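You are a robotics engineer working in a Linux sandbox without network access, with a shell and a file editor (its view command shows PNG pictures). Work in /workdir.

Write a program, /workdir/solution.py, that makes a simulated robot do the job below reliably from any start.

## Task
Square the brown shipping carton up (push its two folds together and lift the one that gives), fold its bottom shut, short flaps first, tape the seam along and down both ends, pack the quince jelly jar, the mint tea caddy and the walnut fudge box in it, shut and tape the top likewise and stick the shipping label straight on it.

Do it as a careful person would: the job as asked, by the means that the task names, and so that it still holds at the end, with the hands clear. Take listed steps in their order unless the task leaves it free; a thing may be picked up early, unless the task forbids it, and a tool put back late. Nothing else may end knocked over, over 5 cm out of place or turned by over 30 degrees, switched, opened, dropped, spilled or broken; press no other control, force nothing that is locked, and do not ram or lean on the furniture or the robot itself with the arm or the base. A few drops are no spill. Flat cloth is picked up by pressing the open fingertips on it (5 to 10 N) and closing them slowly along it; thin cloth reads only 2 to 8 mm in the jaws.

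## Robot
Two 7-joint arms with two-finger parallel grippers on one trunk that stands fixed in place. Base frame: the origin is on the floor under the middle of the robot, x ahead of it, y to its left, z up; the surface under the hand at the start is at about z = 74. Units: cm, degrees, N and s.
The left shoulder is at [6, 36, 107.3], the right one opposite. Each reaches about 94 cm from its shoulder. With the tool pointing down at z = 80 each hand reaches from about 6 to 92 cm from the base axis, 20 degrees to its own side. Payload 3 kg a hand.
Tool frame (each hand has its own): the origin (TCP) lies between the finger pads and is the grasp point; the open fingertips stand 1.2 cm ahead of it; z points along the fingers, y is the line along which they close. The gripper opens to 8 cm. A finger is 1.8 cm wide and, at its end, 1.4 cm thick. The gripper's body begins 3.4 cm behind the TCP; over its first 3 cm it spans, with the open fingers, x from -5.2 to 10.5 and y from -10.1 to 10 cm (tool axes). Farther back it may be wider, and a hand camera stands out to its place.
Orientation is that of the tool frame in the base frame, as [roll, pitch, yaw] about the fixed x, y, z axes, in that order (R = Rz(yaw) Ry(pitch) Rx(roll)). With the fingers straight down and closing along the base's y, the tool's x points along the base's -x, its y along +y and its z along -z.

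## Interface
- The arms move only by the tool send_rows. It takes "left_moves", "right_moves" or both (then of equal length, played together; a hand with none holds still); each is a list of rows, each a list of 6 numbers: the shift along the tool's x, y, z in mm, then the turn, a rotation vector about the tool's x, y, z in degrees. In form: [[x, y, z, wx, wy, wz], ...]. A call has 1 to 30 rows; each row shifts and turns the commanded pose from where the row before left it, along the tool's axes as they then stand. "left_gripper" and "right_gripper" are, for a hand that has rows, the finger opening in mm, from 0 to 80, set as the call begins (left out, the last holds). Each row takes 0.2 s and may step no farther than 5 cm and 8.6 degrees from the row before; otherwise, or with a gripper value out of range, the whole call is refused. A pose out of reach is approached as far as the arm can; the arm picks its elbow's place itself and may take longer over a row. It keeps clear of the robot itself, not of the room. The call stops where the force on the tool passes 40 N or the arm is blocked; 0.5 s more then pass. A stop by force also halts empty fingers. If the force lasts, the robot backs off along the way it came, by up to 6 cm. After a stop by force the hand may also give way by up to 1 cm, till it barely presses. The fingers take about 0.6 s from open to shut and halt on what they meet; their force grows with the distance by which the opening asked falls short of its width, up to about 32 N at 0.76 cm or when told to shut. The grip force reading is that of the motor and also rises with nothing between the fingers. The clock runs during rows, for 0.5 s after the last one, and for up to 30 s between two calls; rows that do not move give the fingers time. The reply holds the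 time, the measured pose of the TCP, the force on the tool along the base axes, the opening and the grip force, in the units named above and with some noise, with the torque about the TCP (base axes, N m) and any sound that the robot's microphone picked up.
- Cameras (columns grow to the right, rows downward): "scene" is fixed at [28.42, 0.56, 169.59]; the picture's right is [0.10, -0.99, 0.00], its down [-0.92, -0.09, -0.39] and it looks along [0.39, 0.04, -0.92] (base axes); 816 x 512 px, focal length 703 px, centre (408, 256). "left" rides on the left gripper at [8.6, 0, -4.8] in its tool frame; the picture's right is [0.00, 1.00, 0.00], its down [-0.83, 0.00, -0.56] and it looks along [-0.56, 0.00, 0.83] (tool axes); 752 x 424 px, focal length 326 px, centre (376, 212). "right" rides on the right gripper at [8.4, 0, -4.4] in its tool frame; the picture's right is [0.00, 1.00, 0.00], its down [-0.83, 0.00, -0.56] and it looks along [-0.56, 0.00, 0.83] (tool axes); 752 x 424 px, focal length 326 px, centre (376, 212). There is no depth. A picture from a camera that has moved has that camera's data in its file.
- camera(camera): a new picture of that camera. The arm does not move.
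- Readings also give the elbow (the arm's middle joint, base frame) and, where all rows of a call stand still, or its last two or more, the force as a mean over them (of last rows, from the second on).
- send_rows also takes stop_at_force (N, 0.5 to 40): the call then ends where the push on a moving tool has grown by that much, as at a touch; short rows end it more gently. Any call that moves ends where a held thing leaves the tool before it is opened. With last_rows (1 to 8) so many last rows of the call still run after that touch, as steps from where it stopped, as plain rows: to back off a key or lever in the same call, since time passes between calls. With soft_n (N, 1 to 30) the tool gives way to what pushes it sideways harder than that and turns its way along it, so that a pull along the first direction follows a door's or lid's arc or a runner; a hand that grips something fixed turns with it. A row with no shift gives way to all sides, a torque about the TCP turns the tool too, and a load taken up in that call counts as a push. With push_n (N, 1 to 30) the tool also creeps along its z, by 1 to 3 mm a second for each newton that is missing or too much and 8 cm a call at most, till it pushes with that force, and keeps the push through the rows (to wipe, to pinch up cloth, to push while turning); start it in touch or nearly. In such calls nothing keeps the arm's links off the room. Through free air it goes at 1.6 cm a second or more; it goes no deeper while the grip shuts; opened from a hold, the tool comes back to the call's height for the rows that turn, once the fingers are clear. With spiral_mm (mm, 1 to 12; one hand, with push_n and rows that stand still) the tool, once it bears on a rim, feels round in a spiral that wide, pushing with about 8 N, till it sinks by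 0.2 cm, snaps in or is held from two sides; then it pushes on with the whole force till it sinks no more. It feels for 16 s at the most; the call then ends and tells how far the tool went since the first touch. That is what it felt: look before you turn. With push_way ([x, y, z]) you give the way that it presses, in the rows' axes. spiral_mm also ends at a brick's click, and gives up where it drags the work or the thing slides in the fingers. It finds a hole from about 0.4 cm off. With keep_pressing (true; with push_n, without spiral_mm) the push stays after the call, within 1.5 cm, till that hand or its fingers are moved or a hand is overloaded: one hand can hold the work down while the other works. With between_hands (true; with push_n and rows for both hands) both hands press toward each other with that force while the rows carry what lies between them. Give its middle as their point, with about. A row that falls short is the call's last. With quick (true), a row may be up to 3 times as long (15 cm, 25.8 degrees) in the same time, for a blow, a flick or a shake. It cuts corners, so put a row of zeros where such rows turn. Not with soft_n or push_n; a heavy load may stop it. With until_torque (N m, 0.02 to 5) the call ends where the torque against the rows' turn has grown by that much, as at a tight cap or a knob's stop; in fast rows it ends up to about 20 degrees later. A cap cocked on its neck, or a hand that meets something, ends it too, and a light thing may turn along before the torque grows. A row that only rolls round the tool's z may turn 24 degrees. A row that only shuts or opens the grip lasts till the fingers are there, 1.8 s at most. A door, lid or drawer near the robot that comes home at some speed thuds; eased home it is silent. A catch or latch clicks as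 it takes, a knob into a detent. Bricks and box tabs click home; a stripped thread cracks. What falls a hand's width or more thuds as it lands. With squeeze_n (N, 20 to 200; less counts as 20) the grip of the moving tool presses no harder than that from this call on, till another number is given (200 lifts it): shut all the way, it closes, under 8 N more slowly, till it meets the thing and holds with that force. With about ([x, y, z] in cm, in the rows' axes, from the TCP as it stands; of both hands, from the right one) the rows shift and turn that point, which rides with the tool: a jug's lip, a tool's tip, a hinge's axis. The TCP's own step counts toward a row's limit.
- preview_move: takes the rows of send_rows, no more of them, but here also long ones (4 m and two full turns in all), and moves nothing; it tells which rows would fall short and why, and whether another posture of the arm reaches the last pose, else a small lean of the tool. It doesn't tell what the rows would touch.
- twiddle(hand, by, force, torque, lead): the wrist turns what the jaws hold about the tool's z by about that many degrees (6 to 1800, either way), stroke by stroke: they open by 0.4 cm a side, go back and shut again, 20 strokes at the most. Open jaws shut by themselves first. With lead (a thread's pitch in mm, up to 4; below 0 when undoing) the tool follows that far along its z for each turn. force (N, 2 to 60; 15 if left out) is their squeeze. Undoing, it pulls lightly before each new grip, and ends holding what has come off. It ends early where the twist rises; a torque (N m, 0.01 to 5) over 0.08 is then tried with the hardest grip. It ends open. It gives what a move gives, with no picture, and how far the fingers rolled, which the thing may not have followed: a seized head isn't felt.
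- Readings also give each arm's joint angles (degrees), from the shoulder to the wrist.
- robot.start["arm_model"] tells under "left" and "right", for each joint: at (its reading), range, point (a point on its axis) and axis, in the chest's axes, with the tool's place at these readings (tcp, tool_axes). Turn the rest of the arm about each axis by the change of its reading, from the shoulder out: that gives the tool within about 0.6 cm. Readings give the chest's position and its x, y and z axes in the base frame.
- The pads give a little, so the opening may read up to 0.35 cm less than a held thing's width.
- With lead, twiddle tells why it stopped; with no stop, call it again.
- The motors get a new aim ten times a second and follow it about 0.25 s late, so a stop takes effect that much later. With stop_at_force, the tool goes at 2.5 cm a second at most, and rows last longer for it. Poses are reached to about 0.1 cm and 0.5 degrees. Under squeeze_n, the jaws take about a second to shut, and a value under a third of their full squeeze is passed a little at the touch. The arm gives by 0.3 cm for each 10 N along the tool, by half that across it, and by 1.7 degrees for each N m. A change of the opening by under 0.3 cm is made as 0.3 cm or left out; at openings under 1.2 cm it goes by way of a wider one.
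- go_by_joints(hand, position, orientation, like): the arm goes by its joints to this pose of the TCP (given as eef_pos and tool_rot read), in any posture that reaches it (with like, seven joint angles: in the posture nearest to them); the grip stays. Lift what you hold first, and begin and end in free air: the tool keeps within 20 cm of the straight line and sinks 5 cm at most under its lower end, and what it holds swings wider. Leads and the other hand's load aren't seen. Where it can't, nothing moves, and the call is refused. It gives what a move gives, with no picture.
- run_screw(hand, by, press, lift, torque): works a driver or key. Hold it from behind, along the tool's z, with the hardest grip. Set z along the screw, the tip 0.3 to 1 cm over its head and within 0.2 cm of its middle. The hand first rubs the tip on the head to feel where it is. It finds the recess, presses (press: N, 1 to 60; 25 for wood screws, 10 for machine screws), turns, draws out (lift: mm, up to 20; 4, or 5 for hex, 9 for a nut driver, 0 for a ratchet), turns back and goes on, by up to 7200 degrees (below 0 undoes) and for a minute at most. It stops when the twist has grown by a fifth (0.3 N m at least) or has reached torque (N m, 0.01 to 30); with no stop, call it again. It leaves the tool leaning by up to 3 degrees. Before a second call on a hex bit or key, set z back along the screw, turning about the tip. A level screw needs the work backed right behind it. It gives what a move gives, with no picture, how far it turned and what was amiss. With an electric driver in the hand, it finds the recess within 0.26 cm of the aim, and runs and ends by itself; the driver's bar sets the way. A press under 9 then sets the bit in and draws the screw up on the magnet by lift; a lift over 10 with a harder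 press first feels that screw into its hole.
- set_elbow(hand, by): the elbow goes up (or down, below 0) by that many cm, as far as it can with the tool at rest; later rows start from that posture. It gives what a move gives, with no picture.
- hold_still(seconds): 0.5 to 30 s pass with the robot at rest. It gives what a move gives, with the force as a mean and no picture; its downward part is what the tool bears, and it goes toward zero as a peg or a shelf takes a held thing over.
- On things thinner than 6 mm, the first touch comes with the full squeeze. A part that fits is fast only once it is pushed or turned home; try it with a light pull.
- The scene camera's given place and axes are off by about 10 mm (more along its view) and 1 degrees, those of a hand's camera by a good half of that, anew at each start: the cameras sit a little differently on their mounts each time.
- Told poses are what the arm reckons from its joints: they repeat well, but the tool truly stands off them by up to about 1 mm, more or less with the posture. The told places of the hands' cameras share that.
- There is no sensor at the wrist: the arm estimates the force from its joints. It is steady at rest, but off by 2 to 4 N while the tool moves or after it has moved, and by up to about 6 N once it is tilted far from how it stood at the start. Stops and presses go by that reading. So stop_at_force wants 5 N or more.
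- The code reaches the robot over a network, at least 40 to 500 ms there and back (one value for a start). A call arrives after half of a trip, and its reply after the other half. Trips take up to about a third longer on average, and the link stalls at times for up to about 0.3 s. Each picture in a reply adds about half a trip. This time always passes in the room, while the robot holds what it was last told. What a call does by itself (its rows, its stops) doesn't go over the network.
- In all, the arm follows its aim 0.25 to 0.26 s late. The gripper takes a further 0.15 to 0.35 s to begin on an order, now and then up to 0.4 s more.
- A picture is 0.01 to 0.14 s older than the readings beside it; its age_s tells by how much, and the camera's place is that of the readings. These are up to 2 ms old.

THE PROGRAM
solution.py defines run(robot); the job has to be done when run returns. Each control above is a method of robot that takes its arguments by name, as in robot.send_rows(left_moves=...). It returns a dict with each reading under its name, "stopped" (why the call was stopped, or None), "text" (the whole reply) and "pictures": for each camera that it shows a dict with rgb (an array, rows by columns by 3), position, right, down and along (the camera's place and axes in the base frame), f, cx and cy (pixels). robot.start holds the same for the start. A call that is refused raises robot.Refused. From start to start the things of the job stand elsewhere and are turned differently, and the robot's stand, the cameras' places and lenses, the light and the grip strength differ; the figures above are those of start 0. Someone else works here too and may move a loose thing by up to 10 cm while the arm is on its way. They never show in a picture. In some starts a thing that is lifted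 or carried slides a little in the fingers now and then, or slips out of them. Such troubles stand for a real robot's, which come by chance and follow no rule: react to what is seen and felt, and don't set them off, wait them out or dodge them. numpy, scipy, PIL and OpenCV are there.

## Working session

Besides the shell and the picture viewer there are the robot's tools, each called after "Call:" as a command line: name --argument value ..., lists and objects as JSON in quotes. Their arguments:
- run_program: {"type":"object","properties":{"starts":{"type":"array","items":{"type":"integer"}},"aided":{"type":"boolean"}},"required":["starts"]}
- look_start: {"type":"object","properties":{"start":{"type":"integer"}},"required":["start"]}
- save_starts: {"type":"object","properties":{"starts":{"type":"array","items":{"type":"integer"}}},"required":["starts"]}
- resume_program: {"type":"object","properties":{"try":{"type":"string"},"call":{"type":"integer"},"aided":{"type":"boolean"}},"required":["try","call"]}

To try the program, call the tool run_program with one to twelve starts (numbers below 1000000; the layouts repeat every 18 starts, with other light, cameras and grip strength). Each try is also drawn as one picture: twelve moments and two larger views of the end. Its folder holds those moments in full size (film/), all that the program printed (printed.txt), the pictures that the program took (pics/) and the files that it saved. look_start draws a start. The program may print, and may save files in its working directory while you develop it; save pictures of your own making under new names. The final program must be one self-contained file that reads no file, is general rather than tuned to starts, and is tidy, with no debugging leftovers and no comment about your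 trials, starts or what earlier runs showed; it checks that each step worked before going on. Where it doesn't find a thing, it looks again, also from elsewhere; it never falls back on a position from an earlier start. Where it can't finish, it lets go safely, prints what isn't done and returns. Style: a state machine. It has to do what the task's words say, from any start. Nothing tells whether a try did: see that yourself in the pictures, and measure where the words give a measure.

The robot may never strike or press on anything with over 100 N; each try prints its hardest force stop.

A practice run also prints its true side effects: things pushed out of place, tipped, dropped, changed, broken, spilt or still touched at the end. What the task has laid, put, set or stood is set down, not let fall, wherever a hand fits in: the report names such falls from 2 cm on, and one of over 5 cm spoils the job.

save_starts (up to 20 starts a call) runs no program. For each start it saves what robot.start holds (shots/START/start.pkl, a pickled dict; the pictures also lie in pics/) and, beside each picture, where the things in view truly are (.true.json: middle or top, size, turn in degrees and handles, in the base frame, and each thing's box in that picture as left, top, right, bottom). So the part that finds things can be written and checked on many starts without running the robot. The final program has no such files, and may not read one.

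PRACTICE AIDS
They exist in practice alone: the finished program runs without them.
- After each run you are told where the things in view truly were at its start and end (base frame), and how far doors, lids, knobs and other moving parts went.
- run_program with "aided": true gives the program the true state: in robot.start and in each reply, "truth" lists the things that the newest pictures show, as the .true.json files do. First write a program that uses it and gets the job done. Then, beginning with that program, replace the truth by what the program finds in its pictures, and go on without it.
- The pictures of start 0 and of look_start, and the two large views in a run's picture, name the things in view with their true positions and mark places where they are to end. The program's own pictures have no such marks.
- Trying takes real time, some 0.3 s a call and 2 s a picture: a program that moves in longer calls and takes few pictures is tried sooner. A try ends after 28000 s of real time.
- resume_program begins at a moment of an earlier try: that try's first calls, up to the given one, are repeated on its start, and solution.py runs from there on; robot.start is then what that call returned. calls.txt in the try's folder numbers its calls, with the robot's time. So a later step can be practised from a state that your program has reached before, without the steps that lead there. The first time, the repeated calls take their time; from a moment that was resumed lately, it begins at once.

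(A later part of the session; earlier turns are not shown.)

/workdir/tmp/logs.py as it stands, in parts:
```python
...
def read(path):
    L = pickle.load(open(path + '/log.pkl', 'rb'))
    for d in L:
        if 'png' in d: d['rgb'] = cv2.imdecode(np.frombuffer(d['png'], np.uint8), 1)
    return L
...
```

Call:
run_program --starts '[19,21,22,25,26,32,33,35,23,28]' --aided true

```text
start 19: the program ran to its end; ended at 963 s after 375 calls; force stops 0; side effects: none; picture: runs/069_start19/film.png
truly, at the start (base frame, cm): brown shipping carton middle [69.2, 1.5, 74.2], turned -90.0 degrees; quince jelly jar middle [58.8, 23.1, 78.7], turned -93.0 degrees; brown shipping carton inside top [64.7, 1.5, 81.8], turned -90.0 degrees; mint tea caddy middle [68.3, 22.7, 78.9], turned -93.0 degrees; walnut fudge box middle [77.8, 22.2, 77.2], turned -93.0 degrees; shipping label middle [79.1, -33.8, 82.7], turned -95.0 degrees; gift board middle [68.3, 22.7, 74.6], turned -93.0 degrees; label feeder middle [81.7, -34.0, 78.9], turned -95.0 degrees; red tape gun middle [69.6, -45.3, 78.1], turned -5.0 degrees; brown shipping carton right bottom flap middle [60.7, -17.0, 74.4], turned to -0.0 degrees (shut 90.0, open 0.0); mailing board middle [71.5, -40.3, 74.6], turned -95.0 degrees; brown shipping carton back bottom flap middle [60.3, -13.5, 75.1], turned to 0.0 degrees (shut 90.0, open 0.0); brown shipping carton back wall middle [69.2, -13.5, 75.1], turned to 178.0 degrees (shut 90.0, open 0.0); brown shipping carton back top flap middle [78.1, -13.5, 75.1], turned to 0.0 degrees (shut 90.0, open 0.0); brown shipping carton left bottom flap middle [60.7, 5.0, 74.8], turned to 0.0 degrees (shut 90.0, open 0.0); brown shipping carton left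 wall middle [69.2, 5.0, 74.8], turned to 2.0 degrees (shut 90.0, open 0.0)
truly, at the end (base frame, cm): brown shipping carton middle [64.1, -13.3, 79.2], turned 173.0 degrees; shipping label middle [64.6, -9.5, 84.5], turned -97.0 degrees; brown shipping carton front top flap middle [64.6, -9.5, 84.3], turned to 90.3 degrees (shut 90.0, open 0.0); brown shipping carton right top flap middle [57.6, -4.7, 83.9], turned to 90.0 degrees (shut 90.0, open 0.0); red tape gun middle [68.5, -45.0, 78.1], turned -5.0 degrees; gift board middle [68.3, 22.7, 74.6], turned -93.0 degrees; brown shipping carton left top flap middle [72.2, -6.7, 83.9], turned to 90.9 degrees (shut 90.0, open 0.0); brown shipping carton back top flap middle [65.2, -1.8, 84.3], turned to 90.3 degrees (shut 90.0, open 0.0); brown shipping carton right wall middle [53.8, -4.3, 79.2], turned to 88.6 degrees (shut 90.0, open 0.0); mailing board middle [71.6, -40.3, 74.6], turned -95.0 degrees
truly, parts that move: brown shipping carton right bottom flap turns from 90 (shut) to 0 (open) degrees: -0 at the start, -0 to 152.1 on the way, 89.7 at the end; brown shipping carton back bottom flap turns from 90 (shut) to 0 (open) degrees: 0 at the start, -1.4 to 90.4 on the way, 90 at the end; brown shipping carton back wall turns from 90 (shut) to 0 (open) degrees: 178 at the start, 45 to 178 on the way, 91.4 at the end; brown shipping carton back top flap turns from 90 (shut) to 0 (open) degrees: 0 at the start, -121.3 to 90.3 on the way, 90.3 at the end; brown shipping carton left bottom flap turns from 90 (shut) to 0 (open) degrees: 0 at the start, -1.3 to 152.6 on the way, 89.7 at the end; brown shipping carton left wall turns from 90 (shut) to 0 (open) degrees: 2 at the start, 2 to 135 on the way, 88.6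 at the end; brown shipping carton right wall turns from 90 (shut) to 0 (open) degrees: 2 at the start, 2 to 135 on the way, 88.6 at the end; brown shipping carton front bottom flap turns from 90 (shut) to 0 (open) degrees: 0 at the start, -2.1 to 90.4 on the way, 90 at the end
The carton is packed, taped and labelled.

start 21: the program ran to its end; ended at 995 s after 392 calls; force stops 0; side effects: none; picture: runs/069_start21/film.png
truly, at the start (base frame, cm): brown shipping carton middle [64.2, 6.5, 74.2], turned -90.0 degrees; quince jelly jar middle [54.6, 26.0, 78.7], turned -83.0 degrees; brown shipping carton inside top [59.7, 6.5, 81.8], turned -90.0 degrees; mint tea caddy middle [64.0, 27.2, 78.9], turned -83.0 degrees; walnut fudge box middle [73.5, 28.5, 77.2], turned -83.0 degrees; shipping label middle [73.0, -29.9, 82.7], turned -100.0 degrees; gift board middle [64.0, 27.2, 74.6], turned -83.0 degrees; brown shipping carton back bottom flap middle [55.3, -8.5, 75.1], turned to 0.0 degrees (shut 90.0, open 0.0); brown shipping carton back wall middle [64.2, -8.5, 75.1], turned to 178.0 degrees (shut 90.0, open 0.0); brown shipping carton left bottom flap middle [55.7, 10.0, 74.8], turned to 0.0 degrees (shut 90.0, open 0.0); brown shipping carton front bottom flap middle [55.3, 6.5, 74.2], turned to 0.0 degrees (shut 90.0, open 0.0); brown shipping carton back top flap middle [73.1, -8.5, 75.1], turned to 0.0 degrees (shut 90.0, open 0.0); brown shipping carton left wall middle [64.2, 10.0, 74.8], turned to 2.0 degrees (shut 90.0, open 0.0); label feeder middle [75.5, -30.3, 78.9], turned -100.0 degrees; mailing board middle [64.9, -35.8, 74.6], turned -100.0 degrees; red tape gun middle [62.6, -40.6, 78.1], turned -10.0 degrees
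truly, at the end (base frame, cm): brown shipping carton middle [60.8, -8.3, 79.2], turned 179.0 degrees; shipping label middle [61.0, -4.4, 84.5], turned -91.0 degrees; red tape gun middle [62.3, -40.6, 78.1], turned -10.0 degrees; brown shipping carton front top flap middle [60.9, -4.5, 84.3], turned to 90.3 degrees (shut 90.0, open 0.0); gift board middle [64.0, 27.3, 74.6], turned -83.0 degrees; mailing board middle [65.0, -35.8, 74.6], turned -100.0 degrees; brown shipping carton back top flap middle [60.8, 3.2, 84.3], turned to 90.3 degrees (shut 90.0, open 0.0); label feeder middle [75.7, -30.3, 78.9], turned -100.0 degrees; brown shipping carton right top flap middle [53.5, -0.5, 83.9], turned to 90.0 degrees (shut 90.0, open 0.0); brown shipping carton back wall middle [60.9, 7.1, 79.2], turned to 90.7 degrees (shut 90.0, open 0.0); brown shipping carton left top flap middle [68.2, -0.7, 83.9], turned to 90.0 degrees (shut 90.0, open 0.0)
truly, parts that move: brown shipping carton back bottom flap turns from 90 (shut) to 0 (open) degrees: 0 at the start, -1.4 to 90.5 on the way, 90 at the end; brown shipping carton back wall turns from 90 (shut) to 0 (open) degrees: 178 at the start, 45 to 178 on the way, 90.7 at the end; brown shipping carton left bottom flap turns from 90 (shut) to 0 (open) degrees: 0 at the start, -1.4 to 151.7 on the way, 89.7 at the end; brown shipping carton front bottom flap turns from 90 (shut) to 0 (open) degrees: 0 at the start, -2.1 to 90.5 on the way, 90 at the end; brown shipping carton back top flap turns from 90 (shut) to 0 (open) degrees: 0 at the start, -120.1 to 90.3 on the way, 90.3 at the end; brown shipping carton left wall turns from 90 (shut) to 0 (open) degrees: 2 at the start, 2 to 135 on the way, 89.3 at the end; brown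 shipping carton right bottom flap turns from 90 (shut) to 0 (open) degrees: -0 at the start, -0 to 153.5 on the way, 89.8 at the end; brown shipping carton right wall turns from 90 (shut) to 0 (open) degrees: 2 at the start, 2 to 135 on the way, 89.3 at the end
! pick_gift #228 stopped in row 6 (left hand): the held thing left the tool; the commanded pose is now the 
The carton is packed, taped and labelled.

start 22: the program ran to its end; ended at 986 s after 388 calls; force stops 0; side effects: none; picture: runs/069_start22/film.png
truly, at the start (base frame, cm): brown shipping carton middle [64.2, 11.5, 74.2], turned -90.0 degrees; quince jelly jar middle [54.5, 29.8, 78.7], turned -80.0 degrees; brown shipping carton inside top [59.7, 11.5, 81.8], turned -90.0 degrees; mint tea caddy middle [63.9, 31.3, 78.9], turned -80.0 degrees; walnut fudge box middle [73.2, 32.9, 77.2], turned -80.0 degrees; shipping label middle [73.3, -22.8, 82.7], turned -86.0 degrees; gift board middle [63.9, 31.3, 74.6], turned -80.0 degrees; label feeder middle [75.9, -22.6, 78.9], turned -86.0 degrees; brown shipping carton back wall middle [64.2, -3.5, 75.1], turned to 178.0 degrees (shut 90.0, open 0.0); brown shipping carton back top flap middle [73.1, -3.5, 75.1], turned to 0.0 degrees (shut 90.0, open 0.0); brown shipping carton back bottom flap middle [55.3, -3.5, 75.1], turned to 0.0 degrees (shut 90.0, open 0.0); brown shipping carton left bottom flap middle [55.7, 15.0, 74.8], turned to 0.0 degrees (shut 90.0, open 0.0); mailing board middle [66.9, -30.5, 74.6], turned -86.0 degrees; brown shipping carton left wall middle [64.2, 15.0, 74.8], turned to 2.0 degrees (shut 90.0, open 0.0); red tape gun middle [65.8, -35.7, 78.1], turned 4.0 degrees; brown shipping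 carton front bottom flap middle [55.3, 11.5, 74.2], turned to 0.0 degrees (shut 90.0, open 0.0)
truly, at the end (base frame, cm): brown shipping carton middle [60.8, -3.2, 79.2], turned 179.0 degrees; shipping label middle [61.0, 0.7, 84.5], turned -91.0 degrees; brown shipping carton back top flap middle [60.6, 8.4, 84.3], turned to 90.3 degrees (shut 90.0, open 0.0); red tape gun middle [64.6, -35.8, 78.1], turned 3.0 degrees; brown shipping carton right top flap middle [53.4, 4.7, 83.9], turned to 90.0 degrees (shut 90.0, open 0.0); brown shipping carton back wall middle [60.7, 12.2, 79.2], turned to 91.4 degrees (shut 90.0, open 0.0); gift board middle [63.9, 31.3, 74.6], turned -80.0 degrees; mailing board middle [67.2, -30.4, 74.6], turned -86.0 degrees; brown shipping carton left top flap middle [68.1, 4.3, 83.9], turned to 90.1 degrees (shut 90.0, open 0.0); brown shipping carton front top flap middle [60.8, 0.7, 84.3], turned to 90.3 degrees (shut 90.0, open 0.0); brown shipping carton right wall middle [49.6, 4.7, 79.2], turned to 88.6 degrees (shut 90.0, open 0.0); label feeder middle [76.2, -22.5, 78.9], turned -86.0 degrees
truly, parts that move: brown shipping carton back wall turns from 90 (shut) to 0 (open) degrees: 178 at the start, 45 to 178 on the way, 91.4 at the end; brown shipping carton back top flap turns from 90 (shut) to 0 (open) degrees: 0 at the start, -119.2 to 90.3 on the way, 90.3 at the end; brown shipping carton back bottom flap turns from 90 (shut) to 0 (open) degrees: 0 at the start, -1.4 to 90.4 on the way, 90 at the end; brown shipping carton left bottom flap turns from 90 (shut) to 0 (open) degrees: 0 at the start, -1.1 to 150.6 on the way, 89.7 at the end; brown shipping carton left wall turns from 90 (shut) to 0 (open) degrees: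 2 at the start, 2 to 135 on the way, 88.6 at the end; brown shipping carton front bottom flap turns from 90 (shut) to 0 (open) degrees: 0 at the start, -2.2 to 90.3 on the way, 90 at the end; brown shipping carton right bottom flap turns from 90 (shut) to 0 (open) degrees: -0 at the start, -0 to 152.7 on the way, 89.7 at the end; brown shipping carton right wall turns from 90 (shut) to 0 (open) degrees: 2 at the start, 2 to 135 on the way, 88.6 at the end
! pick_gift #207 the fingers missed the caddy
The carton is packed, taped and labelled.

start 25: the program ran to its end; ended at 982 s after 380 calls; force stops 0; side effects: none; picture: runs/069_start25/film.png
truly, at the start (base frame, cm): brown shipping carton middle [64.2, -3.5, 74.2], turned -90.0 degrees; quince jelly jar middle [55.7, 24.4, 78.7], turned -115.0 degrees; brown shipping carton inside top [59.7, -3.5, 81.8], turned -90.0 degrees; mint tea caddy middle [64.3, 20.4, 78.9], turned -115.0 degrees; walnut fudge box middle [72.9, 16.4, 77.2], turned -115.0 degrees; shipping label middle [70.2, -37.4, 82.7], turned -84.0 degrees; gift board middle [64.3, 20.4, 74.6], turned -115.0 degrees; brown shipping carton back bottom flap middle [55.3, -18.5, 75.1], turned to 0.0 degrees (shut 90.0, open 0.0); brown shipping carton back wall middle [64.2, -18.5, 75.1], turned to 178.0 degrees (shut 90.0, open 0.0); label feeder middle [72.8, -37.1, 78.9], turned -84.0 degrees; brown shipping carton back top flap middle [73.1, -18.5, 75.1], turned to 0.0 degrees (shut 90.0, open 0.0); brown shipping carton front bottom flap middle [55.3, -3.5, 74.2], turned to 0.0 degrees (shut 90.0, open 0.0); brown shipping carton left wall middle [64.2, 0.0, 74.8], turned to 2.0 degrees (shut 90.0, open 0.0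); brown shipping carton left bottom flap middle [55.7, 0.0, 74.8], turned to 0.0 degrees (shut 90.0, open 0.0); mailing board middle [63.9, -45.2, 74.6], turned -84.0 degrees; brown shipping carton left top flap middle [72.7, 0.0, 74.8], turned to 0.0 degrees (shut 90.0, open 0.0)
truly, at the end (base frame, cm): brown shipping carton middle [60.9, -18.3, 79.2], turned 179.0 degrees; shipping label middle [60.8, -14.2, 84.5], turned -91.0 degrees; brown shipping carton front top flap middle [60.9, -14.5, 84.3], turned to 90.3 degrees (shut 90.0, open 0.0); brown shipping carton right top flap middle [53.4, -10.4, 83.9], turned to 90.0 degrees (shut 90.0, open 0.0); brown shipping carton back top flap middle [60.6, -6.7, 84.3], turned to 90.3 degrees (shut 90.0, open 0.0); brown shipping carton left top flap middle [68.2, -10.8, 83.9], turned to 90.0 degrees (shut 90.0, open 0.0); brown shipping carton right wall middle [49.6, -10.5, 79.2], turned to 88.5 degrees (shut 90.0, open 0.0); label feeder middle [72.9, -37.1, 78.9], turned -85.0 degrees; red tape gun middle [61.9, -50.5, 78.1], turned 6.0 degrees; gift board middle [64.3, 20.4, 74.6], turned -115.0 degrees; mailing board middle [64.0, -45.2, 74.6], turned -85.0 degrees; brown shipping carton left wall middle [72.0, -10.7, 79.2], turned to 88.5 degrees (shut 90.0, open 0.0); brown shipping carton back wall middle [60.7, -2.9, 79.2], turned to 91.5 degrees (shut 90.0, open 0.0)
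truly, parts that move: brown shipping carton back bottom flap turns from 90 (shut) to 0 (open) degrees: 0 at the start, -1.5 to 90.4 on the way, 90 at the end; brown shipping carton back wall turns from 90 (shut) to 0 (open) degrees: 178 at the start, 45 to 178 on the way, 91.5 at the end; brown shipping carton back top flap turns from 90 (shut) to 0 (open) degrees: 0 at the start, -120 to 90.3 on the way, 90.3 at the end; brown shipping carton front bottom flap turns from 90 (shut) to 0 (open) degrees: 0 at the start, -2.1 to 90.4 on the way, 90 at the end; brown shipping carton left wall turns from 90 (shut) to 0 (open) degrees: 2 at the start, 2 to 135 on the way, 88.5 at the end; brown shipping carton left bottom flap turns from 90 (shut) to 0 (open) degrees: 0 at the start, -1.2 to 151.7 on the way, 89.7 at the end; brown shipping carton left top flap turns from 90 (shut) to 0 (open) degrees: 0 at the start, -0.5 to 148.6 on the way, 90 at the end; brown shipping carton right wall turns from 90 (shut) to 0 (open) degrees: 2 at the start, 2 to 135 on the way, 88.5 at the end
The carton is packed, taped and labelled.

start 26: the program ran to its end; ended at 962 s after 377 calls; force stops 0; side effects: none; picture: runs/069_start26/film.png
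truly, at the start (base frame, cm): brown shipping carton middle [64.2, 6.5, 74.2], turned -90.0 degrees; quince jelly jar middle [70.9, 27.8, 78.7], turned 96.0 degrees; brown shipping carton inside top [59.7, 6.5, 81.8], turned -90.0 degrees; mint tea caddy middle [61.4, 26.8, 78.9], turned 96.0 degrees; walnut fudge box middle [52.0, 25.8, 77.2], turned 96.0 degrees; shipping label middle [72.3, -28.4, 82.7], turned -90.0 degrees; brown shipping carton back wall middle [64.2, -8.5, 75.1], turned to 178.0 degrees (shut 90.0, open 0.0); brown shipping carton back bottom flap middle [55.3, -8.5, 75.1], turned to 0.0 degrees (shut 90.0, open 0.0); label feeder middle [74.9, -28.4, 78.9], turned -90.0 degrees; brown shipping carton back top flap middle [73.1, -8.5, 75.1], turned to 0.0 degrees (shut 90.0, open 0.0); mailing board middle [65.3, -35.5, 74.6], turned -90.0 degrees; red tape gun middle [63.8, -40.7, 78.1], turned 0.0 degrees; gift board middle [61.4, 26.8, 74.6], turned 96.0 degrees; brown shipping carton front bottom flap middle [55.3, 6.5, 74.2], turned to 0.0 degrees (shut 90.0, open 0.0); brown shipping carton front top flap middle [73.1, 6.5, 74.2], turned to 0.0 degrees (shut 90.0, open 0.0); brown shipping carton left wall middle [64.2, 10.0, 74.8], turned to 2.0 degrees (shut 90.0, open 0.0)
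truly, at the end (base frame, cm): brown shipping carton middle [60.5, -8.2, 79.2], turned 179.0 degrees; shipping label middle [60.7, -4.2, 84.5], turned -91.0 degrees; red tape gun middle [63.4, -40.6, 78.1], turned 0.0 degrees; gift board middle [61.4, 26.8, 74.6], turned 96.0 degrees; brown shipping carton front top flap middle [60.6, -4.4, 84.3], turned to 90.3 degrees (shut 90.0, open 0.0); brown shipping carton back top flap middle [60.3, 3.4, 84.3], turned to 90.3 degrees (shut 90.0, open 0.0); mailing board middle [65.4, -35.5, 74.6], turned -90.0 degrees; label feeder middle [75.1, -28.4, 78.9], turned -90.0 degrees; brown shipping carton back wall middle [60.4, 7.2, 79.2], turned to 91.4 degrees (shut 90.0, open 0.0); brown shipping carton right top flap middle [53.1, -0.3, 83.9], turned to 90.0 degrees (shut 90.0, open 0.0); brown shipping carton left top flap middle [67.8, -0.7, 83.9], turned to 90.0 degrees (shut 90.0, open 0.0)
truly, parts that move: brown shipping carton back wall turns from 90 (shut) to 0 (open) degrees: 178 at the start, 45 to 178 on the way, 91.4 at the end; brown shipping carton back bottom flap turns from 90 (shut) to 0 (open) degrees: 0 at the start, -1.5 to 90.4 on the way, 90 at the end; brown shipping carton back top flap turns from 90 (shut) to 0 (open) degrees: 0 at the start, -120.2 to 90.3 on the way, 90.3 at the end; brown shipping carton front bottom flap turns from 90 (shut) to 0 (open) degrees: 0 at the start, -2.1 to 90.4 on the way, 90 at the end; brown shipping carton front top flap turns from 90 (shut) to 0 (open) degrees: 0 at the start, -120.2 to 90.3 on the way, 90.3 at the end; brown shipping carton left wall turns from 90 (shut) to 0 (open) degrees: 2 at the start, 2 to 135 on the way, 88.6 at the end; brown shipping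 carton left bottom flap turns from 90 (shut) to 0 (open) degrees: 0 at the start, -1.4 to 154.3 on the way, 90.5 at the end; brown shipping carton right bottom flap turns from 90 (shut) to 0 (open) degrees: -0 at the start, -0 to 154 on the way, 89.8 at the end
The carton is packed, taped and labelled.

start 32: the program ran to its end; ended at 1046 s after 385 calls; force stops 0; side effects: none; picture: runs/069_start32/film.png
truly, at the start (base frame, cm): brown shipping carton middle [69.2, -3.5, 74.2], turned -90.0 degrees; quince jelly jar middle [59.7, 19.7, 78.7], turned -90.0 degrees; brown shipping carton inside top [64.7, -3.5, 81.8], turned -90.0 degrees; mint tea caddy middle [69.2, 19.7, 78.9], turned -90.0 degrees; walnut fudge box middle [78.7, 19.8, 77.2], turned -90.0 degrees; shipping label middle [77.9, -37.9, 82.7], turned -94.0 degrees; brown shipping carton back bottom flap middle [60.3, -18.5, 75.1], turned to 0.0 degrees (shut 90.0, open 0.0); brown shipping carton back wall middle [69.2, -18.5, 75.1], turned to 178.0 degrees (shut 90.0, open 0.0); brown shipping carton front bottom flap middle [60.3, -3.5, 74.2], turned to 0.0 degrees (shut 90.0, open 0.0); brown shipping carton back top flap middle [78.1, -18.5, 75.1], turned to 0.0 degrees (shut 90.0, open 0.0); brown shipping carton left bottom flap middle [60.7, 0.0, 74.8], turned to 0.0 degrees (shut 90.0, open 0.0); label feeder middle [80.5, -38.1, 78.9], turned -94.0 degrees; gift board middle [69.2, 19.7, 74.6], turned -90.0 degrees; brown shipping carton left wall middle [69.2, 0.0, 74.8], turned to 2.0 degrees (shut 90.0, open 0.0); mailing board middle [70.5, -44.6, 74.6], turned -94.0 degrees; red tape gun middle [68.7, -49.7, 78.1], turned -4.0 degrees
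truly, at the end (base frame, cm): brown shipping carton middle [63.6, -18.3, 79.2], turned 173.0 degrees; shipping label middle [65.0, -14.3, 84.5], turned -97.0 degrees; brown shipping carton front top flap middle [64.1, -14.5, 84.3], turned to 90.3 degrees (shut 90.0, open 0.0); brown shipping carton right top flap middle [57.1, -9.7, 83.9], turned to 90.0 degrees (shut 90.0, open 0.0); brown shipping carton back top flap middle [64.7, -6.8, 84.3], turned to 90.3 degrees (shut 90.0, open 0.0); brown shipping carton left top flap middle [71.7, -11.7, 83.9], turned to 90.8 degrees (shut 90.0, open 0.0); brown shipping carton right wall middle [53.3, -9.3, 79.2], turned to 88.6 degrees (shut 90.0, open 0.0); gift board middle [69.2, 19.7, 74.6], turned -90.0 degrees; red tape gun middle [68.5, -49.8, 78.1], turned -4.0 degrees; mailing board middle [70.7, -44.6, 74.6], turned -94.0 degrees
truly, parts that move: brown shipping carton back bottom flap turns from 90 (shut) to 0 (open) degrees: 0 at the start, -1.4 to 90.3 on the way, 90 at the end; brown shipping carton back wall turns from 90 (shut) to 0 (open) degrees: 178 at the start, 45 to 178 on the way, 91.4 at the end; brown shipping carton front bottom flap turns from 90 (shut) to 0 (open) degrees: 0 at the start, -2 to 90.3 on the way, 90 at the end; brown shipping carton back top flap turns from 90 (shut) to 0 (open) degrees: 0 at the start, -119.6 to 90.3 on the way, 90.3 at the end; brown shipping carton left bottom flap turns from 90 (shut) to 0 (open) degrees: 0 at the start, -1 to 147.2 on the way, 89.7 at the end; brown shipping carton left wall turns from 90 (shut) to 0 (open) degrees: 2 at the start, 2 to 135 on the way, 88.6 at the end; brown shipping carton right bottom flap turns from 90 (shut) to 0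 (open) degrees: -0 at the start, -0 to 153.9 on the way, 89.7 at the end; brown shipping carton right wall turns from 90 (shut) to 0 (open) degrees: 2 at the start, 2 to 135 on the way, 88.6 at the end
The carton is packed, taped and labelled.

start 33: the program ran to its end; ended at 938 s after 382 calls; force stops 0; side effects: none; picture: runs/069_start33/film.png
truly, at the start (base frame, cm): brown shipping carton middle [74.2, 1.5, 74.2], turned -90.0 degrees; quince jelly jar middle [61.5, 26.1, 78.7], turned -104.0 degrees; brown shipping carton inside top [69.7, 1.5, 81.8], turned -90.0 degrees; mint tea caddy middle [70.7, 23.8, 78.9], turned -104.0 degrees; walnut fudge box middle [79.9, 21.5, 77.2], turned -104.0 degrees; shipping label middle [83.8, -33.9, 82.7], turned -95.0 degrees; gift board middle [70.7, 23.8, 74.6], turned -104.0 degrees; brown shipping carton right bottom flap middle [65.7, -17.0, 74.4], turned to -0.0 degrees (shut 90.0, open 0.0); brown shipping carton back bottom flap middle [65.3, -13.5, 75.1], turned to 0.0 degrees (shut 90.0, open 0.0); brown shipping carton back wall middle [74.2, -13.5, 75.1], turned to 178.0 degrees (shut 90.0, open 0.0); brown shipping carton left bottom flap middle [65.7, 5.0, 74.8], turned to 0.0 degrees (shut 90.0, open 0.0); red tape gun middle [74.2, -45.4, 78.1], turned -5.0 degrees; mailing board middle [76.2, -40.4, 74.6], turned -95.0 degrees; brown shipping carton front bottom flap middle [65.3, 1.5, 74.2], turned to 0.0 degrees (shut 90.0, open 0.0); brown shipping carton left wall middle [74.2, 5.0, 74.8], turned to 2.0 degrees (shut 90.0, open 0.0); label feeder middle [86.4, -34.2, 78.9], turned -95.0 degrees
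truly, at the end (base frame, cm): brown shipping carton middle [67.0, -13.0, 79.2], turned 160.0 degrees; shipping label middle [68.2, -9.3, 84.5], turned -111.0 degrees; brown shipping carton front top flap middle [68.3, -9.4, 84.3], turned to 90.3 degrees (shut 90.0, open 0.0); brown shipping carton right top flap middle [62.6, -3.1, 83.9], turned to 90.0 degrees (shut 90.0, open 0.0); gift board middle [70.7, 23.8, 74.6], turned -104.0 degrees; brown shipping carton left top flap middle [76.3, -8.3, 83.9], turned to 90.0 degrees (shut 90.0, open 0.0); red tape gun middle [72.9, -45.1, 78.1], turned -5.0 degrees; brown shipping carton back top flap middle [70.6, -2.0, 84.3], turned to 90.3 degrees (shut 90.0, open 0.0)
truly, parts that move: brown shipping carton right bottom flap turns from 90 (shut) to 0 (open) degrees: -0 at the start, -0 to 155.4 on the way, 89.7 at the end; brown shipping carton back bottom flap turns from 90 (shut) to 0 (open) degrees: 0 at the start, -1.5 to 90.3 on the way, 90 at the end; brown shipping carton back wall turns from 90 (shut) to 0 (open) degrees: 178 at the start, 45 to 178 on the way, 91.4 at the end; brown shipping carton left bottom flap turns from 90 (shut) to 0 (open) degrees: 0 at the start, -1.4 to 147.7 on the way, 89.7 at the end; brown shipping carton front bottom flap turns from 90 (shut) to 0 (open) degrees: 0 at the start, -1.9 to 90.3 on the way, 90 at the end; brown shipping carton left wall turns from 90 (shut) to 0 (open) degrees: 2 at the start, 2 to 135 on the way, 88.6 at the end; brown shipping carton right wall turns from 90 (shut) to 0 (open) degrees: 2 at the start, 2 to 135 on the way, 88.6 at the end; brown shipping carton back top flap turns from 90 (shut) to 0 (open) degrees: 0 at the start, -121.6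 to 90.3 on the way, 90.3 at the end
The carton is packed, taped and labelled.

start 35: the program ran to its end; ended at 950 s after 373 calls; force stops 0; side effects: none; picture: runs/069_start35/film.png
truly, at the start (base frame, cm): brown shipping carton middle [74.2, 16.5, 74.2], turned -90.0 degrees; quince jelly jar middle [80.4, 35.1, 78.7], turned 79.0 degrees; brown shipping carton inside top [69.7, 16.5, 81.8], turned -90.0 degrees; mint tea caddy middle [71.1, 37.0, 78.9], turned 79.0 degrees; walnut fudge box middle [61.8, 38.8, 77.2], turned 79.0 degrees; shipping label middle [81.3, -18.5, 82.7], turned -92.0 degrees; brown shipping carton back bottom flap middle [65.3, 1.5, 75.1], turned to 0.0 degrees (shut 90.0, open 0.0); brown shipping carton right bottom flap middle [65.7, -2.0, 74.4], turned to -0.0 degrees (shut 90.0, open 0.0); gift board middle [71.1, 37.0, 74.6], turned 79.0 degrees; brown shipping carton back wall middle [74.2, 1.5, 75.1], turned to 178.0 degrees (shut 90.0, open 0.0); brown shipping carton left bottom flap middle [65.7, 20.0, 74.8], turned to 0.0 degrees (shut 90.0, open 0.0); brown shipping carton front bottom flap middle [65.3, 16.5, 74.2], turned to 0.0 degrees (shut 90.0, open 0.0); brown shipping carton left wall middle [74.2, 20.0, 74.8], turned to 2.0 degrees (shut 90.0, open 0.0); mailing board middle [74.0, -25.4, 74.6], turned -92.0 degrees; red tape gun middle [72.3, -30.5, 78.1], turned -2.0 degrees
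truly, at the end (base frame, cm): brown shipping carton middle [66.8, 2.0, 79.2], turned 161.0 degrees; shipping label middle [67.7, 5.9, 84.5], turned -110.0 degrees; brown shipping carton right top flap middle [62.3, 11.8, 83.9], turned to 90.0 degrees (shut 90.0, open 0.0); brown shipping carton back top flap middle [70.3, 13.0, 84.3], turned to 90.3 degrees (shut 90.0, open 0.0); brown shipping carton right wall middle [58.6, 13.0, 79.2], turned to 88.6 degrees (shut 90.0, open 0.0); red tape gun middle [70.2, -30.4, 78.1], turned -2.0 degrees; brown shipping carton front top flap middle [68.1, 5.6, 84.3], turned to 90.3 degrees (shut 90.0, open 0.0); brown shipping carton back wall middle [71.6, 16.6, 79.2], turned to 91.4 degrees (shut 90.0, open 0.0); gift board middle [71.1, 37.0, 74.6], turned 79.0 degrees; mailing board middle [74.0, -25.4, 74.6], turned -92.0 degrees; brown shipping carton left top flap middle [76.1, 6.8, 83.9], turned to 90.0 degrees (shut 90.0, open 0.0)
truly, parts that move: brown shipping carton back bottom flap turns from 90 (shut) to 0 (open) degrees: 0 at the start, -1.5 to 90.4 on the way, 90 at the end; brown shipping carton right bottom flap turns from 90 (shut) to 0 (open) degrees: -0 at the start, -0 to 151.3 on the way, 89.7 at the end; brown shipping carton back wall turns from 90 (shut) to 0 (open) degrees: 178 at the start, 45 to 178 on the way, 91.4 at the end; brown shipping carton left bottom flap turns from 90 (shut) to 0 (open) degrees: 0 at the start, -1.4 to 152.4 on the way, 89.7 at the end; brown shipping carton front bottom flap turns from 90 (shut) to 0 (open) degrees: 0 at the start, -1.9 to 90.4 on the way, 90 at the end; brown shipping carton left wall turns from 90 (shut) to 0 (open) degrees: 2 at the start,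 2 to 135 on the way, 88.6 at the end; brown shipping carton left top flap turns from 90 (shut) to 0 (open) degrees: 0 at the start, -0.7 to 147.8 on the way, 90 at the end; brown shipping carton front top flap turns from 90 (shut) to 0 (open) degrees: 0 at the start, -119.9 to 90.3 on the way, 90.3 at the end
The carton is packed, taped and labelled.

start 23: the program ran to its end; ended at 939 s after 375 calls; force stops 0; side effects: none; picture: runs/069_start23/film.png
truly, at the start (base frame, cm): brown shipping carton middle [69.2, 1.5, 74.2], turned -90.0 degrees; quince jelly jar middle [61.9, 22.7, 78.7], turned -83.0 degrees; brown shipping carton inside top [64.7, 1.5, 81.8], turned -90.0 degrees; mint tea caddy middle [71.3, 23.9, 78.9], turned -83.0 degrees; walnut fudge box middle [80.7, 25.1, 77.2], turned -83.0 degrees; shipping label middle [76.6, -31.2, 82.7], turned -88.0 degrees; brown shipping carton back bottom flap middle [60.3, -13.5, 75.1], turned to 0.0 degrees (shut 90.0, open 0.0); brown shipping carton back wall middle [69.2, -13.5, 75.1], turned to 178.0 degrees (shut 90.0, open 0.0); brown shipping carton left bottom flap middle [60.7, 5.0, 74.8], turned to 0.0 degrees (shut 90.0, open 0.0); label feeder middle [79.2, -31.1, 78.9], turned -88.0 degrees; red tape gun middle [68.6, -43.8, 78.1], turned 2.0 degrees; brown shipping carton front bottom flap middle [60.3, 1.5, 74.2], turned to 0.0 degrees (shut 90.0, open 0.0); mailing board middle [69.8, -38.6, 74.6], turned -88.0 degrees; gift board middle [71.3, 23.9, 74.6], turned -83.0 degrees; brown shipping carton back top flap middle [78.1, -13.5, 75.1], turned to 0.0 degrees (shut 90.0, open 0.0); brown shipping carton left wall middle [69.2, 5.0, 74.8], turned to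 2.0 degrees (shut 90.0, open 0.0)
truly, at the end (base frame, cm): brown shipping carton middle [64.0, -13.5, 79.2], turned 172.0 degrees; shipping label middle [64.1, -9.6, 84.5], turned -98.0 degrees; brown shipping carton front top flap middle [64.5, -9.8, 84.3], turned to 90.3 degrees (shut 90.0, open 0.0); brown shipping carton right top flap middle [57.6, -4.8, 83.9], turned to 90.0 degrees (shut 90.0, open 0.0); red tape gun middle [67.3, -44.1, 78.1], turned 2.0 degrees; brown shipping carton left top flap middle [72.2, -7.0, 83.9], turned to 90.0 degrees (shut 90.0, open 0.0); brown shipping carton back top flap middle [65.3, -2.1, 84.3], turned to 90.3 degrees (shut 90.0, open 0.0); mailing board middle [69.9, -38.6, 74.6], turned -88.0 degrees; brown shipping carton right wall middle [53.8, -4.3, 79.2], turned to 88.6 degrees (shut 90.0, open 0.0); gift board middle [71.3, 23.9, 74.6], turned -83.0 degrees; label feeder middle [79.2, -31.1, 78.9], turned -88.0 degrees
truly, parts that move: brown shipping carton back bottom flap turns from 90 (shut) to 0 (open) degrees: 0 at the start, -1.5 to 90.4 on the way, 90 at the end; brown shipping carton back wall turns from 90 (shut) to 0 (open) degrees: 178 at the start, 45 to 178 on the way, 91.4 at the end; brown shipping carton left bottom flap turns from 90 (shut) to 0 (open) degrees: 0 at the start, -2.4 to 151.6 on the way, 89.7 at the end; brown shipping carton front bottom flap turns from 90 (shut) to 0 (open) degrees: 0 at the start, -2 to 90.4 on the way, 90 at the end; brown shipping carton back top flap turns from 90 (shut) to 0 (open) degrees: 0 at the start, -118.9 to 90.3 on the way, 90.3 at the end; brown shipping carton left wall turns from 90 (shut) to 0 (open) degrees: 2 at the start, 2 to 135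 on the way, 88.6 at the end; brown shipping carton right bottom flap turns from 90 (shut) to 0 (open) degrees: -0 at the start, -0 to 152.6 on the way, 89.7 at the end; brown shipping carton right wall turns from 90 (shut) to 0 (open) degrees: 2 at the start, 2 to 135 on the way, 88.6 at the end
The carton is packed, taped and labelled.

start 28: the program ran to its end; ended at 986 s after 388 calls; force stops 0; side effects: none; picture: runs/069_start28/film.png
truly, at the start (base frame, cm): brown shipping carton middle [64.2, 6.5, 74.2], turned -90.0 degrees; quince jelly jar middle [54.0, 27.1, 78.7], turned -93.0 degrees; brown shipping carton inside top [59.7, 6.5, 81.8], turned -90.0 degrees; mint tea caddy middle [63.4, 26.6, 78.9], turned -93.0 degrees; walnut fudge box middle [72.9, 26.0, 77.2], turned -93.0 degrees; shipping label middle [70.5, -28.2, 82.7], turned -91.0 degrees; brown shipping carton back bottom flap middle [55.3, -8.5, 75.1], turned to 0.0 degrees (shut 90.0, open 0.0); brown shipping carton back wall middle [64.2, -8.5, 75.1], turned to 178.0 degrees (shut 90.0, open 0.0); brown shipping carton front bottom flap middle [55.3, 6.5, 74.2], turned to 0.0 degrees (shut 90.0, open 0.0); brown shipping carton left bottom flap middle [55.7, 10.0, 74.8], turned to 0.0 degrees (shut 90.0, open 0.0); brown shipping carton left wall middle [64.2, 10.0, 74.8], turned to 2.0 degrees (shut 90.0, open 0.0); brown shipping carton back top flap middle [73.1, -8.5, 75.1], turned to 0.0 degrees (shut 90.0, open 0.0); label feeder middle [73.1, -28.2, 78.9], turned -91.0 degrees; gift board middle [63.4, 26.6, 74.6], turned -93.0 degrees; brown shipping carton front top flap middle [73.1, 6.5, 74.2], turned to 0.0 degrees (shut 90.0, open 0.0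); brown shipping carton left top flap middle [72.7, 10.0, 74.8], turned to 0.0 degrees (shut 90.0, open 0.0)
truly, at the end (base frame, cm): brown shipping carton middle [60.7, -8.3, 79.2], turned 179.0 degrees; shipping label middle [60.7, -4.3, 84.5], turned -91.0 degrees; red tape gun middle [61.0, -40.7, 78.1], turned -2.0 degrees; brown shipping carton front top flap middle [60.8, -4.5, 84.3], turned to 90.3 degrees (shut 90.0, open 0.0); mailing board middle [63.5, -35.2, 74.6], turned -91.0 degrees; label feeder middle [73.2, -28.2, 78.9], turned -91.0 degrees; gift board middle [63.5, 26.6, 74.6], turned -93.0 degrees; brown shipping carton back top flap middle [60.5, 3.2, 84.3], turned to 90.3 degrees (shut 90.0, open 0.0); brown shipping carton right top flap middle [53.3, -0.4, 83.9], turned to 90.0 degrees (shut 90.0, open 0.0); brown shipping carton back wall middle [60.6, 7.1, 79.2], turned to 91.5 degrees (shut 90.0, open 0.0); brown shipping carton left top flap middle [68.0, -0.8, 83.9], turned to 90.4 degrees (shut 90.0, open 0.0)
truly, parts that move: brown shipping carton back bottom flap turns from 90 (shut) to 0 (open) degrees: 0 at the start, -1.4 to 90.4 on the way, 90 at the end; brown shipping carton back wall turns from 90 (shut) to 0 (open) degrees: 178 at the start, 45 to 178 on the way, 91.5 at the end; brown shipping carton front bottom flap turns from 90 (shut) to 0 (open) degrees: 0 at the start, -2 to 90.4 on the way, 90 at the end; brown shipping carton left bottom flap turns from 90 (shut) to 0 (open) degrees: 0 at the start, -1.4 to 152.2 on the way, 89.7 at the end; brown shipping carton left wall turns from 90 (shut) to 0 (open) degrees: 2 at the start, 2 to 135 on the way, 88.5 at the end; brown shipping carton back top flap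 turns from 90 (shut) to 0 (open) degrees: 0 at the start, -120.9 to 90.3 on the way, 90.3 at the end; brown shipping carton front top flap turns from 90 (shut) to 0 (open) degrees: 0 at the start, -120.7 to 90.3 on the way, 90.3 at the end; brown shipping carton left top flap turns from 90 (shut) to 0 (open) degrees: 0 at the start, -0.5 to 149.6 on the way, 90.4 at the end
The carton is packed, taped and labelled.
```

```bash
cd /workdir; python3 - <<'E'
import glob,re
for d in sorted(glob.glob('runs/069*')):
    L=open(d+'/trace.txt').read().split('\n'); st=''; out=[]; seq=[]
    for l in L:
        if l.startswith('=='): w=l.split(); st=w[1]; seq.append(st)
        if l.startswith('   > ') and st in ('pick_gift','take_gun','take_label'): out.append(l[5:].strip().replace(' y','y'))
        if '> roller' in l: out.append(l[5:].strip())
    g=[l for l in L if '> gifts' in l and 'jar' in l and 'fudge' in l]
    print(d[-7:], ' | '.join(out)); print('     ', g[0][10:] if g else '', [ (s,seq.count(s)) for s in ('lay_out','fold_short_flaps','fold_long_flaps','spread_flaps','raise_flaps')])
E
```

```text
start19 gun 69.6,-45.3y-5 | roller -17.2,-3.3,-0.2 | jar 58.8,23.1y177 | caddy 68.3,22.7y177 | fudge 77.8,22.2y177 | gun 69.0,-45.2y-5 | roller -17.1,-3.3,0.1 | label 79.1,-33.8y-5
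       jar 0.1,4.3,-1.4 t0 caddy 5.7,1.5,-0.8 t0 fudge -0.8,-2.9,-2.9 t0 [('lay_out', 2), ('fold_short_flaps', 5), ('fold_long_flaps', 6), ('spread_flaps', 3), ('raise_flaps', 2)]
start21 gun 62.6,-40.6y-10 | roller -17.0,-3.3,0.2 | jar 54.6,26.0y-173 | caddy 64.0,27.2y-173 | fudge 73.5,28.5y-173 | fudge 73.2,31.1y-171 | fudge 73.2,31.1y-171 | gun 62.6,-40.5y-10 | roller -17.0,-3.3,0.2 | label 73.0,-29.9y-10
       jar 0.1,4.2,-1.4 t0 caddy 5.7,1.6,-0.8 t0 fudge -0.6,-3.0,-2.9 t0 [('lay_out', 2), ('fold_short_flaps', 5), ('fold_long_flaps', 6), ('spread_flaps', 3), ('raise_flaps', 2)]
start22 gun 65.8,-35.7y4 | roller -16.9,-3.3,0.4 | jar 54.5,29.8y-170 | caddy 63.9,31.3y-170 | caddy 55.3,29.4y-155 | caddy 55.3,29.4y-155 | fudge 73.2,32.9y-170 | gun 65.1,-36.0y4 | roller -16.8,-3.3,0.1 | label 73.3,-22.8y4
       jar -0.1,4.1,-1.4 t0 caddy 5.8,1.5,-0.8 t0 fudge -0.6,-3.1,-2.9 t0 [('lay_out', 2), ('fold_short_flaps', 5), ('fold_long_flaps', 6), ('spread_flaps', 3), ('raise_flaps', 2)]
start23 gun 68.6,-43.8y2 | roller -16.9,-3.3,0.2 | jar 61.9,22.7y-173 | caddy 71.3,23.9y-173 | fudge 80.7,25.1y-173 | gun 67.9,-44.0y2 | roller -17.0,-3.3,0.1 | label 76.6,-31.2y2
       jar 0.1,4.2,-1.4 t0 caddy 5.8,1.5,-0.8 t0 fudge -0.7,-3.1,-2.9 t0 [('lay_out', 2), ('fold_short_flaps', 5), ('fold_long_flaps', 6), ('spread_flaps', 3), ('raise_flaps', 2)]
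start25 gun 63.0,-50.5y6 | roller -17.0,-3.3,-0.1 | jar 55.7,24.4y155 | caddy 64.3,20.4y155 | fudge 72.9,16.4y155 | gun 62.3,-50.6y6 | roller -17.0,-3.3,0.1 | label 70.2,-37.4y6
       jar 0.0,4.2,-1.4 t0 caddy 5.8,1.4,-0.8 t0 fudge -0.6,-3.2,-2.9 t0 [('lay_out', 2), ('fold_short_flaps', 5), ('fold_long_flaps', 6), ('spread_flaps', 3), ('raise_flaps', 2)]
start26 gun 63.8,-40.7y0 | roller -17.1,-3.3,0.0 | jar 70.9,27.8y6 | caddy 61.4,26.8y6 | fudge 52.0,25.8y6 | gun 63.7,-40.7y0 | roller -17.0,-3.3,0.1 | label 72.3,-28.4y0
       jar -0.1,4.2,-1.4 t0 caddy 5.8,1.4,-0.8 t0 fudge -0.4,-3.1,-2.9 t0 [('lay_out', 2), ('fold_short_flaps', 5), ('fold_long_flaps', 6), ('spread_flaps', 3), ('raise_flaps', 2)]
start28 gun 61.8,-40.4y-1 | roller -17.1,-3.3,0.2 | jar 54.0,27.1y177 | caddy 63.5,26.6y177 | fudge 72.9,26.0y177 | gun 61.4,-40.5y-1 | roller -17.2,-3.3,0.1 | label 70.5,-28.2y-1
       jar 0.1,4.2,-1.4 t0 caddy 5.7,1.5,-0.8 t0 fudge -0.5,-3.0,-2.9 t0 [('lay_out', 3), ('fold_short_flaps', 5), ('fold_long_flaps', 6), ('spread_flaps', 3), ('raise_flaps', 2)]
start32 gun 68.7,-49.7y-4 | roller -17.1,-3.3,0.2 | jar 59.7,19.7y-180 | caddy 69.2,19.7y-180 | fudge 78.7,19.8y-180 | gun 68.7,-49.7y-4 | roller -16.9,-3.3,0.3 | label 77.9,-37.9y-4
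       jar -0.0,4.1,-1.4 t0 caddy 5.6,1.5,-0.8 t0 fudge -0.4,-3.3,-2.9 t0 [('lay_out', 3), ('fold_short_flaps', 5), ('fold_long_flaps', 6), ('spread_flaps', 3), ('raise_flaps', 2)]
start33 gun 74.2,-45.4y-5 | roller -17.1,-3.3,0.4 | jar 61.5,26.1y166 | caddy 70.7,23.8y166 | fudge 79.9,21.5y166 | gun 73.4,-45.3y-5 | roller -17.1,-3.3,0.4 | label 83.8,-33.9y-5
       jar -0.0,4.0,-1.4 t0 caddy 5.6,1.5,-0.8 t0 fudge -0.7,-3.2,-2.9 t0 [('lay_out', 3), ('fold_short_flaps', 5), ('fold_long_flaps', 6), ('spread_flaps', 3), ('raise_flaps', 2)]
start35 gun 72.3,-30.5y-2 | roller -16.9,-3.3,0.3 | jar 80.4,35.1y-11 | caddy 71.1,37.0y-11 | fudge 61.8,38.8y-11 | gun 71.3,-30.5y-2 | roller -16.8,-3.3,0.2 | label 81.3,-18.5y-2
       jar 0.1,4.1,-1.4 t0 caddy 5.9,1.6,-0.8 t0 fudge -0.5,-3.1,-2.9 t0 [('lay_out', 2), ('fold_short_flaps', 5), ('fold_long_flaps', 6), ('spread_flaps', 3), ('raise_flaps', 2)]
```

```bash
cd /workdir && grep -E -A14 '^== pick_gift' runs/069_start21/trace.txt | grep -A22 -B6 'left the tool' | sed 's/ q[^ ]* e[-0-9]*//g' | cut -c1-150 | head -40; echo; grep -B9 -A14 'missed the caddy' runs/069_start22/trace.txt | sed 's/ q[^ ]* e[-0-9]*//g' | cut -c1-150; for d in runs/069*; do echo -n "${d: -7} "; grep -E '^ #' $d/trace.txt | grep -E ' (rip|snap|thud|click|tear|[a-z]+) *(STOP|$)' | sed -E 's/.* ([a-z_]+:[0-9]+) .* e-?[0-9]+ /\1 /; s/STOP.*//' | grep -vE '^[a-z_]+:[0-9]+ *$' | sed 's/tape://; s/ rip/r/g; s/ snap/S/g' | tr -d '\n'; echo; done
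```

```text
== pick_gift 0 after call 222
 #223 565s look:539  L 73.4,30.1,89.2 F1,-2,-2 w7.99 
   > fudge 73.5,28.5 y-173
 #225 567s pick_gift:922  L 73.3,29.9,83.6 F-0,0,0 w6.20 
 #226 569s pick_gift:923  L 73.3,29.9,79.0 F0,1,0 w6.20 
 #227 572s pick_gift:925  L 73.2,30.0,79.1 F-1,1,1 w4.26 
 #228 574s pick_gift:928  L 73.2,30.0,88.3 F-0,-1,-1 w3.21 STOP stopped in row 6 (left hand): the held thing left the tool; the commanded pose is now 
!! SETBACK pick_gift stopped in row 6 (left hand): the held thing left the tool; the commanded pose is now the measured one
== recover 0 after call 228
 #229 578s recover:1021  L 73.2,30.1,110.0 F1,0,-2 w0.00 
 #230 580s recover:1019  R 50.9,-16.3,109.0 F2,0,-0 w7.99 
 #231 581s recover:1021  R 50.9,-16.4,110.5 F2,-0,-1 w7.99 
 #232 583s recover:1022  R 52.0,-31.0,113.0 F1,-1,0 w7.99 
== pick_gift 1 after call 232
 #233 586s look:539  L 73.4,30.0,89.1 F0,-1,-1 w7.99 
   > fudge 73.2,31.1 y-171
 #235 587s look:539  L 73.0,32.7,89.1 F1,-1,-2 w7.99 
   > fudge 73.2,31.1 y-171
 #237 588s pick_gift:922  L 72.9,32.4,83.6 F-0,-0,0 w6.22 
 #238 591s pick_gift:923  L 72.9,32.5,79.0 F0,1,-1 w6.22 
 #239 593s pick_gift:925  L 72.9,32.5,79.1 F0,1,-0 w4.21 
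 #240 596s pick_gift:928  L 73.0,32.6,97.3 F-0,-1,-2 w4.21 
== put_gift 0 after call 240
 #241 599s look:539  R 50.9,-16.3,109.0 F1,-1,1 w7.99 
   > carton ST 59.6,-1.0 y0.1 s91 0,-73,1,-72/92,90,90,90   (guess ST 59.6,-1.0 y0.1 s91 0,-73,1,-72/92,90,90,90)
 #243 603s put_gift:937  L 59.0,-2.7,97.4 F1,1,-3 w4.21 
 #244 610s put_gift:938  L 58.9,-2.6,82.8 F1,-1,0 w4.21 
 #245 612s put_gift:938  L 58.9,-2.6,79.4 F0,-1,-0 w4.21 
--
== pick_gift 0 after call 250

 #200 516s look:539  L 50.7,19.6,109.1 F0,-1,0 w8.00 R 50.9,-11.2,109.0 F-0,1,2 w8.00 
   > gifts jar -0.1,4.1,-1.4 t0
   > carton ST 59.5,4.1 y-0.2 s93 0,-72,0,-71/90,90,90,90   (guess ST 59.5,4.1 y-0.1 s93 0,-72,0,-71/90,90,90,90)
== pick_gift 0 after call 202
 #203 520s look:539  L 64.0,31.3,92.0 F0,-1,0 w8.00 
   > caddy 63.9,31.3 y-170
 #205 521s pick_gift:922  L 63.9,31.2,86.5 F-1,-1,1 w6.79 
 #206 524s pick_gift:923  L 63.9,31.2,82.0 F0,-0,1 w6.79 
 #207 529s pick_gift:925  L 63.9,31.2,82.0 F-0,-2,1 w0.01 
!! SETBACK pick_gift the fingers missed the caddy
== recover 0 after call 207
 #208 531s recover:1019  L 63.9,31.2,82.0 F-0,-2,1 w3.01 
 #209 535s recover:1021  L 64.0,31.2,110.0 F-0,-1,-1 w3.01 
 #210 537s recover:1019  R 50.9,-11.2,109.0 F-2,1,1 w8.00 
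 #211 538s recover:1021  R 50.8,-11.4,110.5 F0,-0,1 w8.00 
 #212 541s recover:1022  L 52.1,31.0,113.0 F1,0,-0 w7.96 R 51.9,-31.1,113.0 F-1,1,-1 w8.00 
== pick_gift 1 after call 212
 #213 543s look:539  L 63.9,31.3,91.9 F-1,-1,0 w7.96 
   > caddy 55.3,29.4 y-155
 #215 544s look:539  L 55.3,29.4,92.0 F-1,-0,-1 w7.96 
   > caddy 55.3,29.4 y-155
 #217 546s pick_gift:922  L 55.2,29.4,86.5 F0,0,1 w6.76 
 #218 548s pick_gift:923  L 55.3,29.4,82.0 F-0,0,0 w6.76 
 #219 551s pick_gift:925  L 55.3,29.4,82.0 F-0,0,0 w5.12 
start19 863r 864rr 865r 867rrr 870rrr return_gun:888S 863r 864rr 865r 867rrr 870rrr return_gun:888S 
start21 863r 864rr 865r 867rrr 870rrr 877r 878r 882S 863r 864rr 865r 867rrr 870rrr 877r 878rSr 882S 
start22 863r 864rr 865r 867rrr 870rrr 877r 878rr 882S 863r 864rr 865r 867rrr 870rrr return_gun:888S 
start23 863r 864rr 865r 867rrr 870rrr 878r 882S 863r 864rr 865r 867rrr 870rrr return_gun:888S 
start25 863r 864rr 865r 867rrr 870rrr return_gun:888S 863r 864rr 865r 867rrr 870rrr return_gun:888S 
start26 863r 864rr 865r 867rrr 870rrr 878rr 882S 863r 864rr 865r 867rrr 870rrr return_gun:888S 
start28 863r 864rr 865r 867rrr 870rrr 877r 878rr 882S 863r 864rr 865r 867rrr 870rrr 877r 878rr 882S 
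start32 863r 864rr 865r 867rrr 870rrr 878r 882S 863r 864rr 865r 867rrr 870rrr 877r 878rSr 882S 
start33 863r 864rr 865r 867rrr 870rrr 877r 878r 882S 863r 864rr 865r 867rrr 870rrr 878rSr 882S 
start35 863r 864rr 865r 867rrr 870rrr 882S 863r 864rr 865r 867rrr 870rrr 877r 878rr 882S 
```

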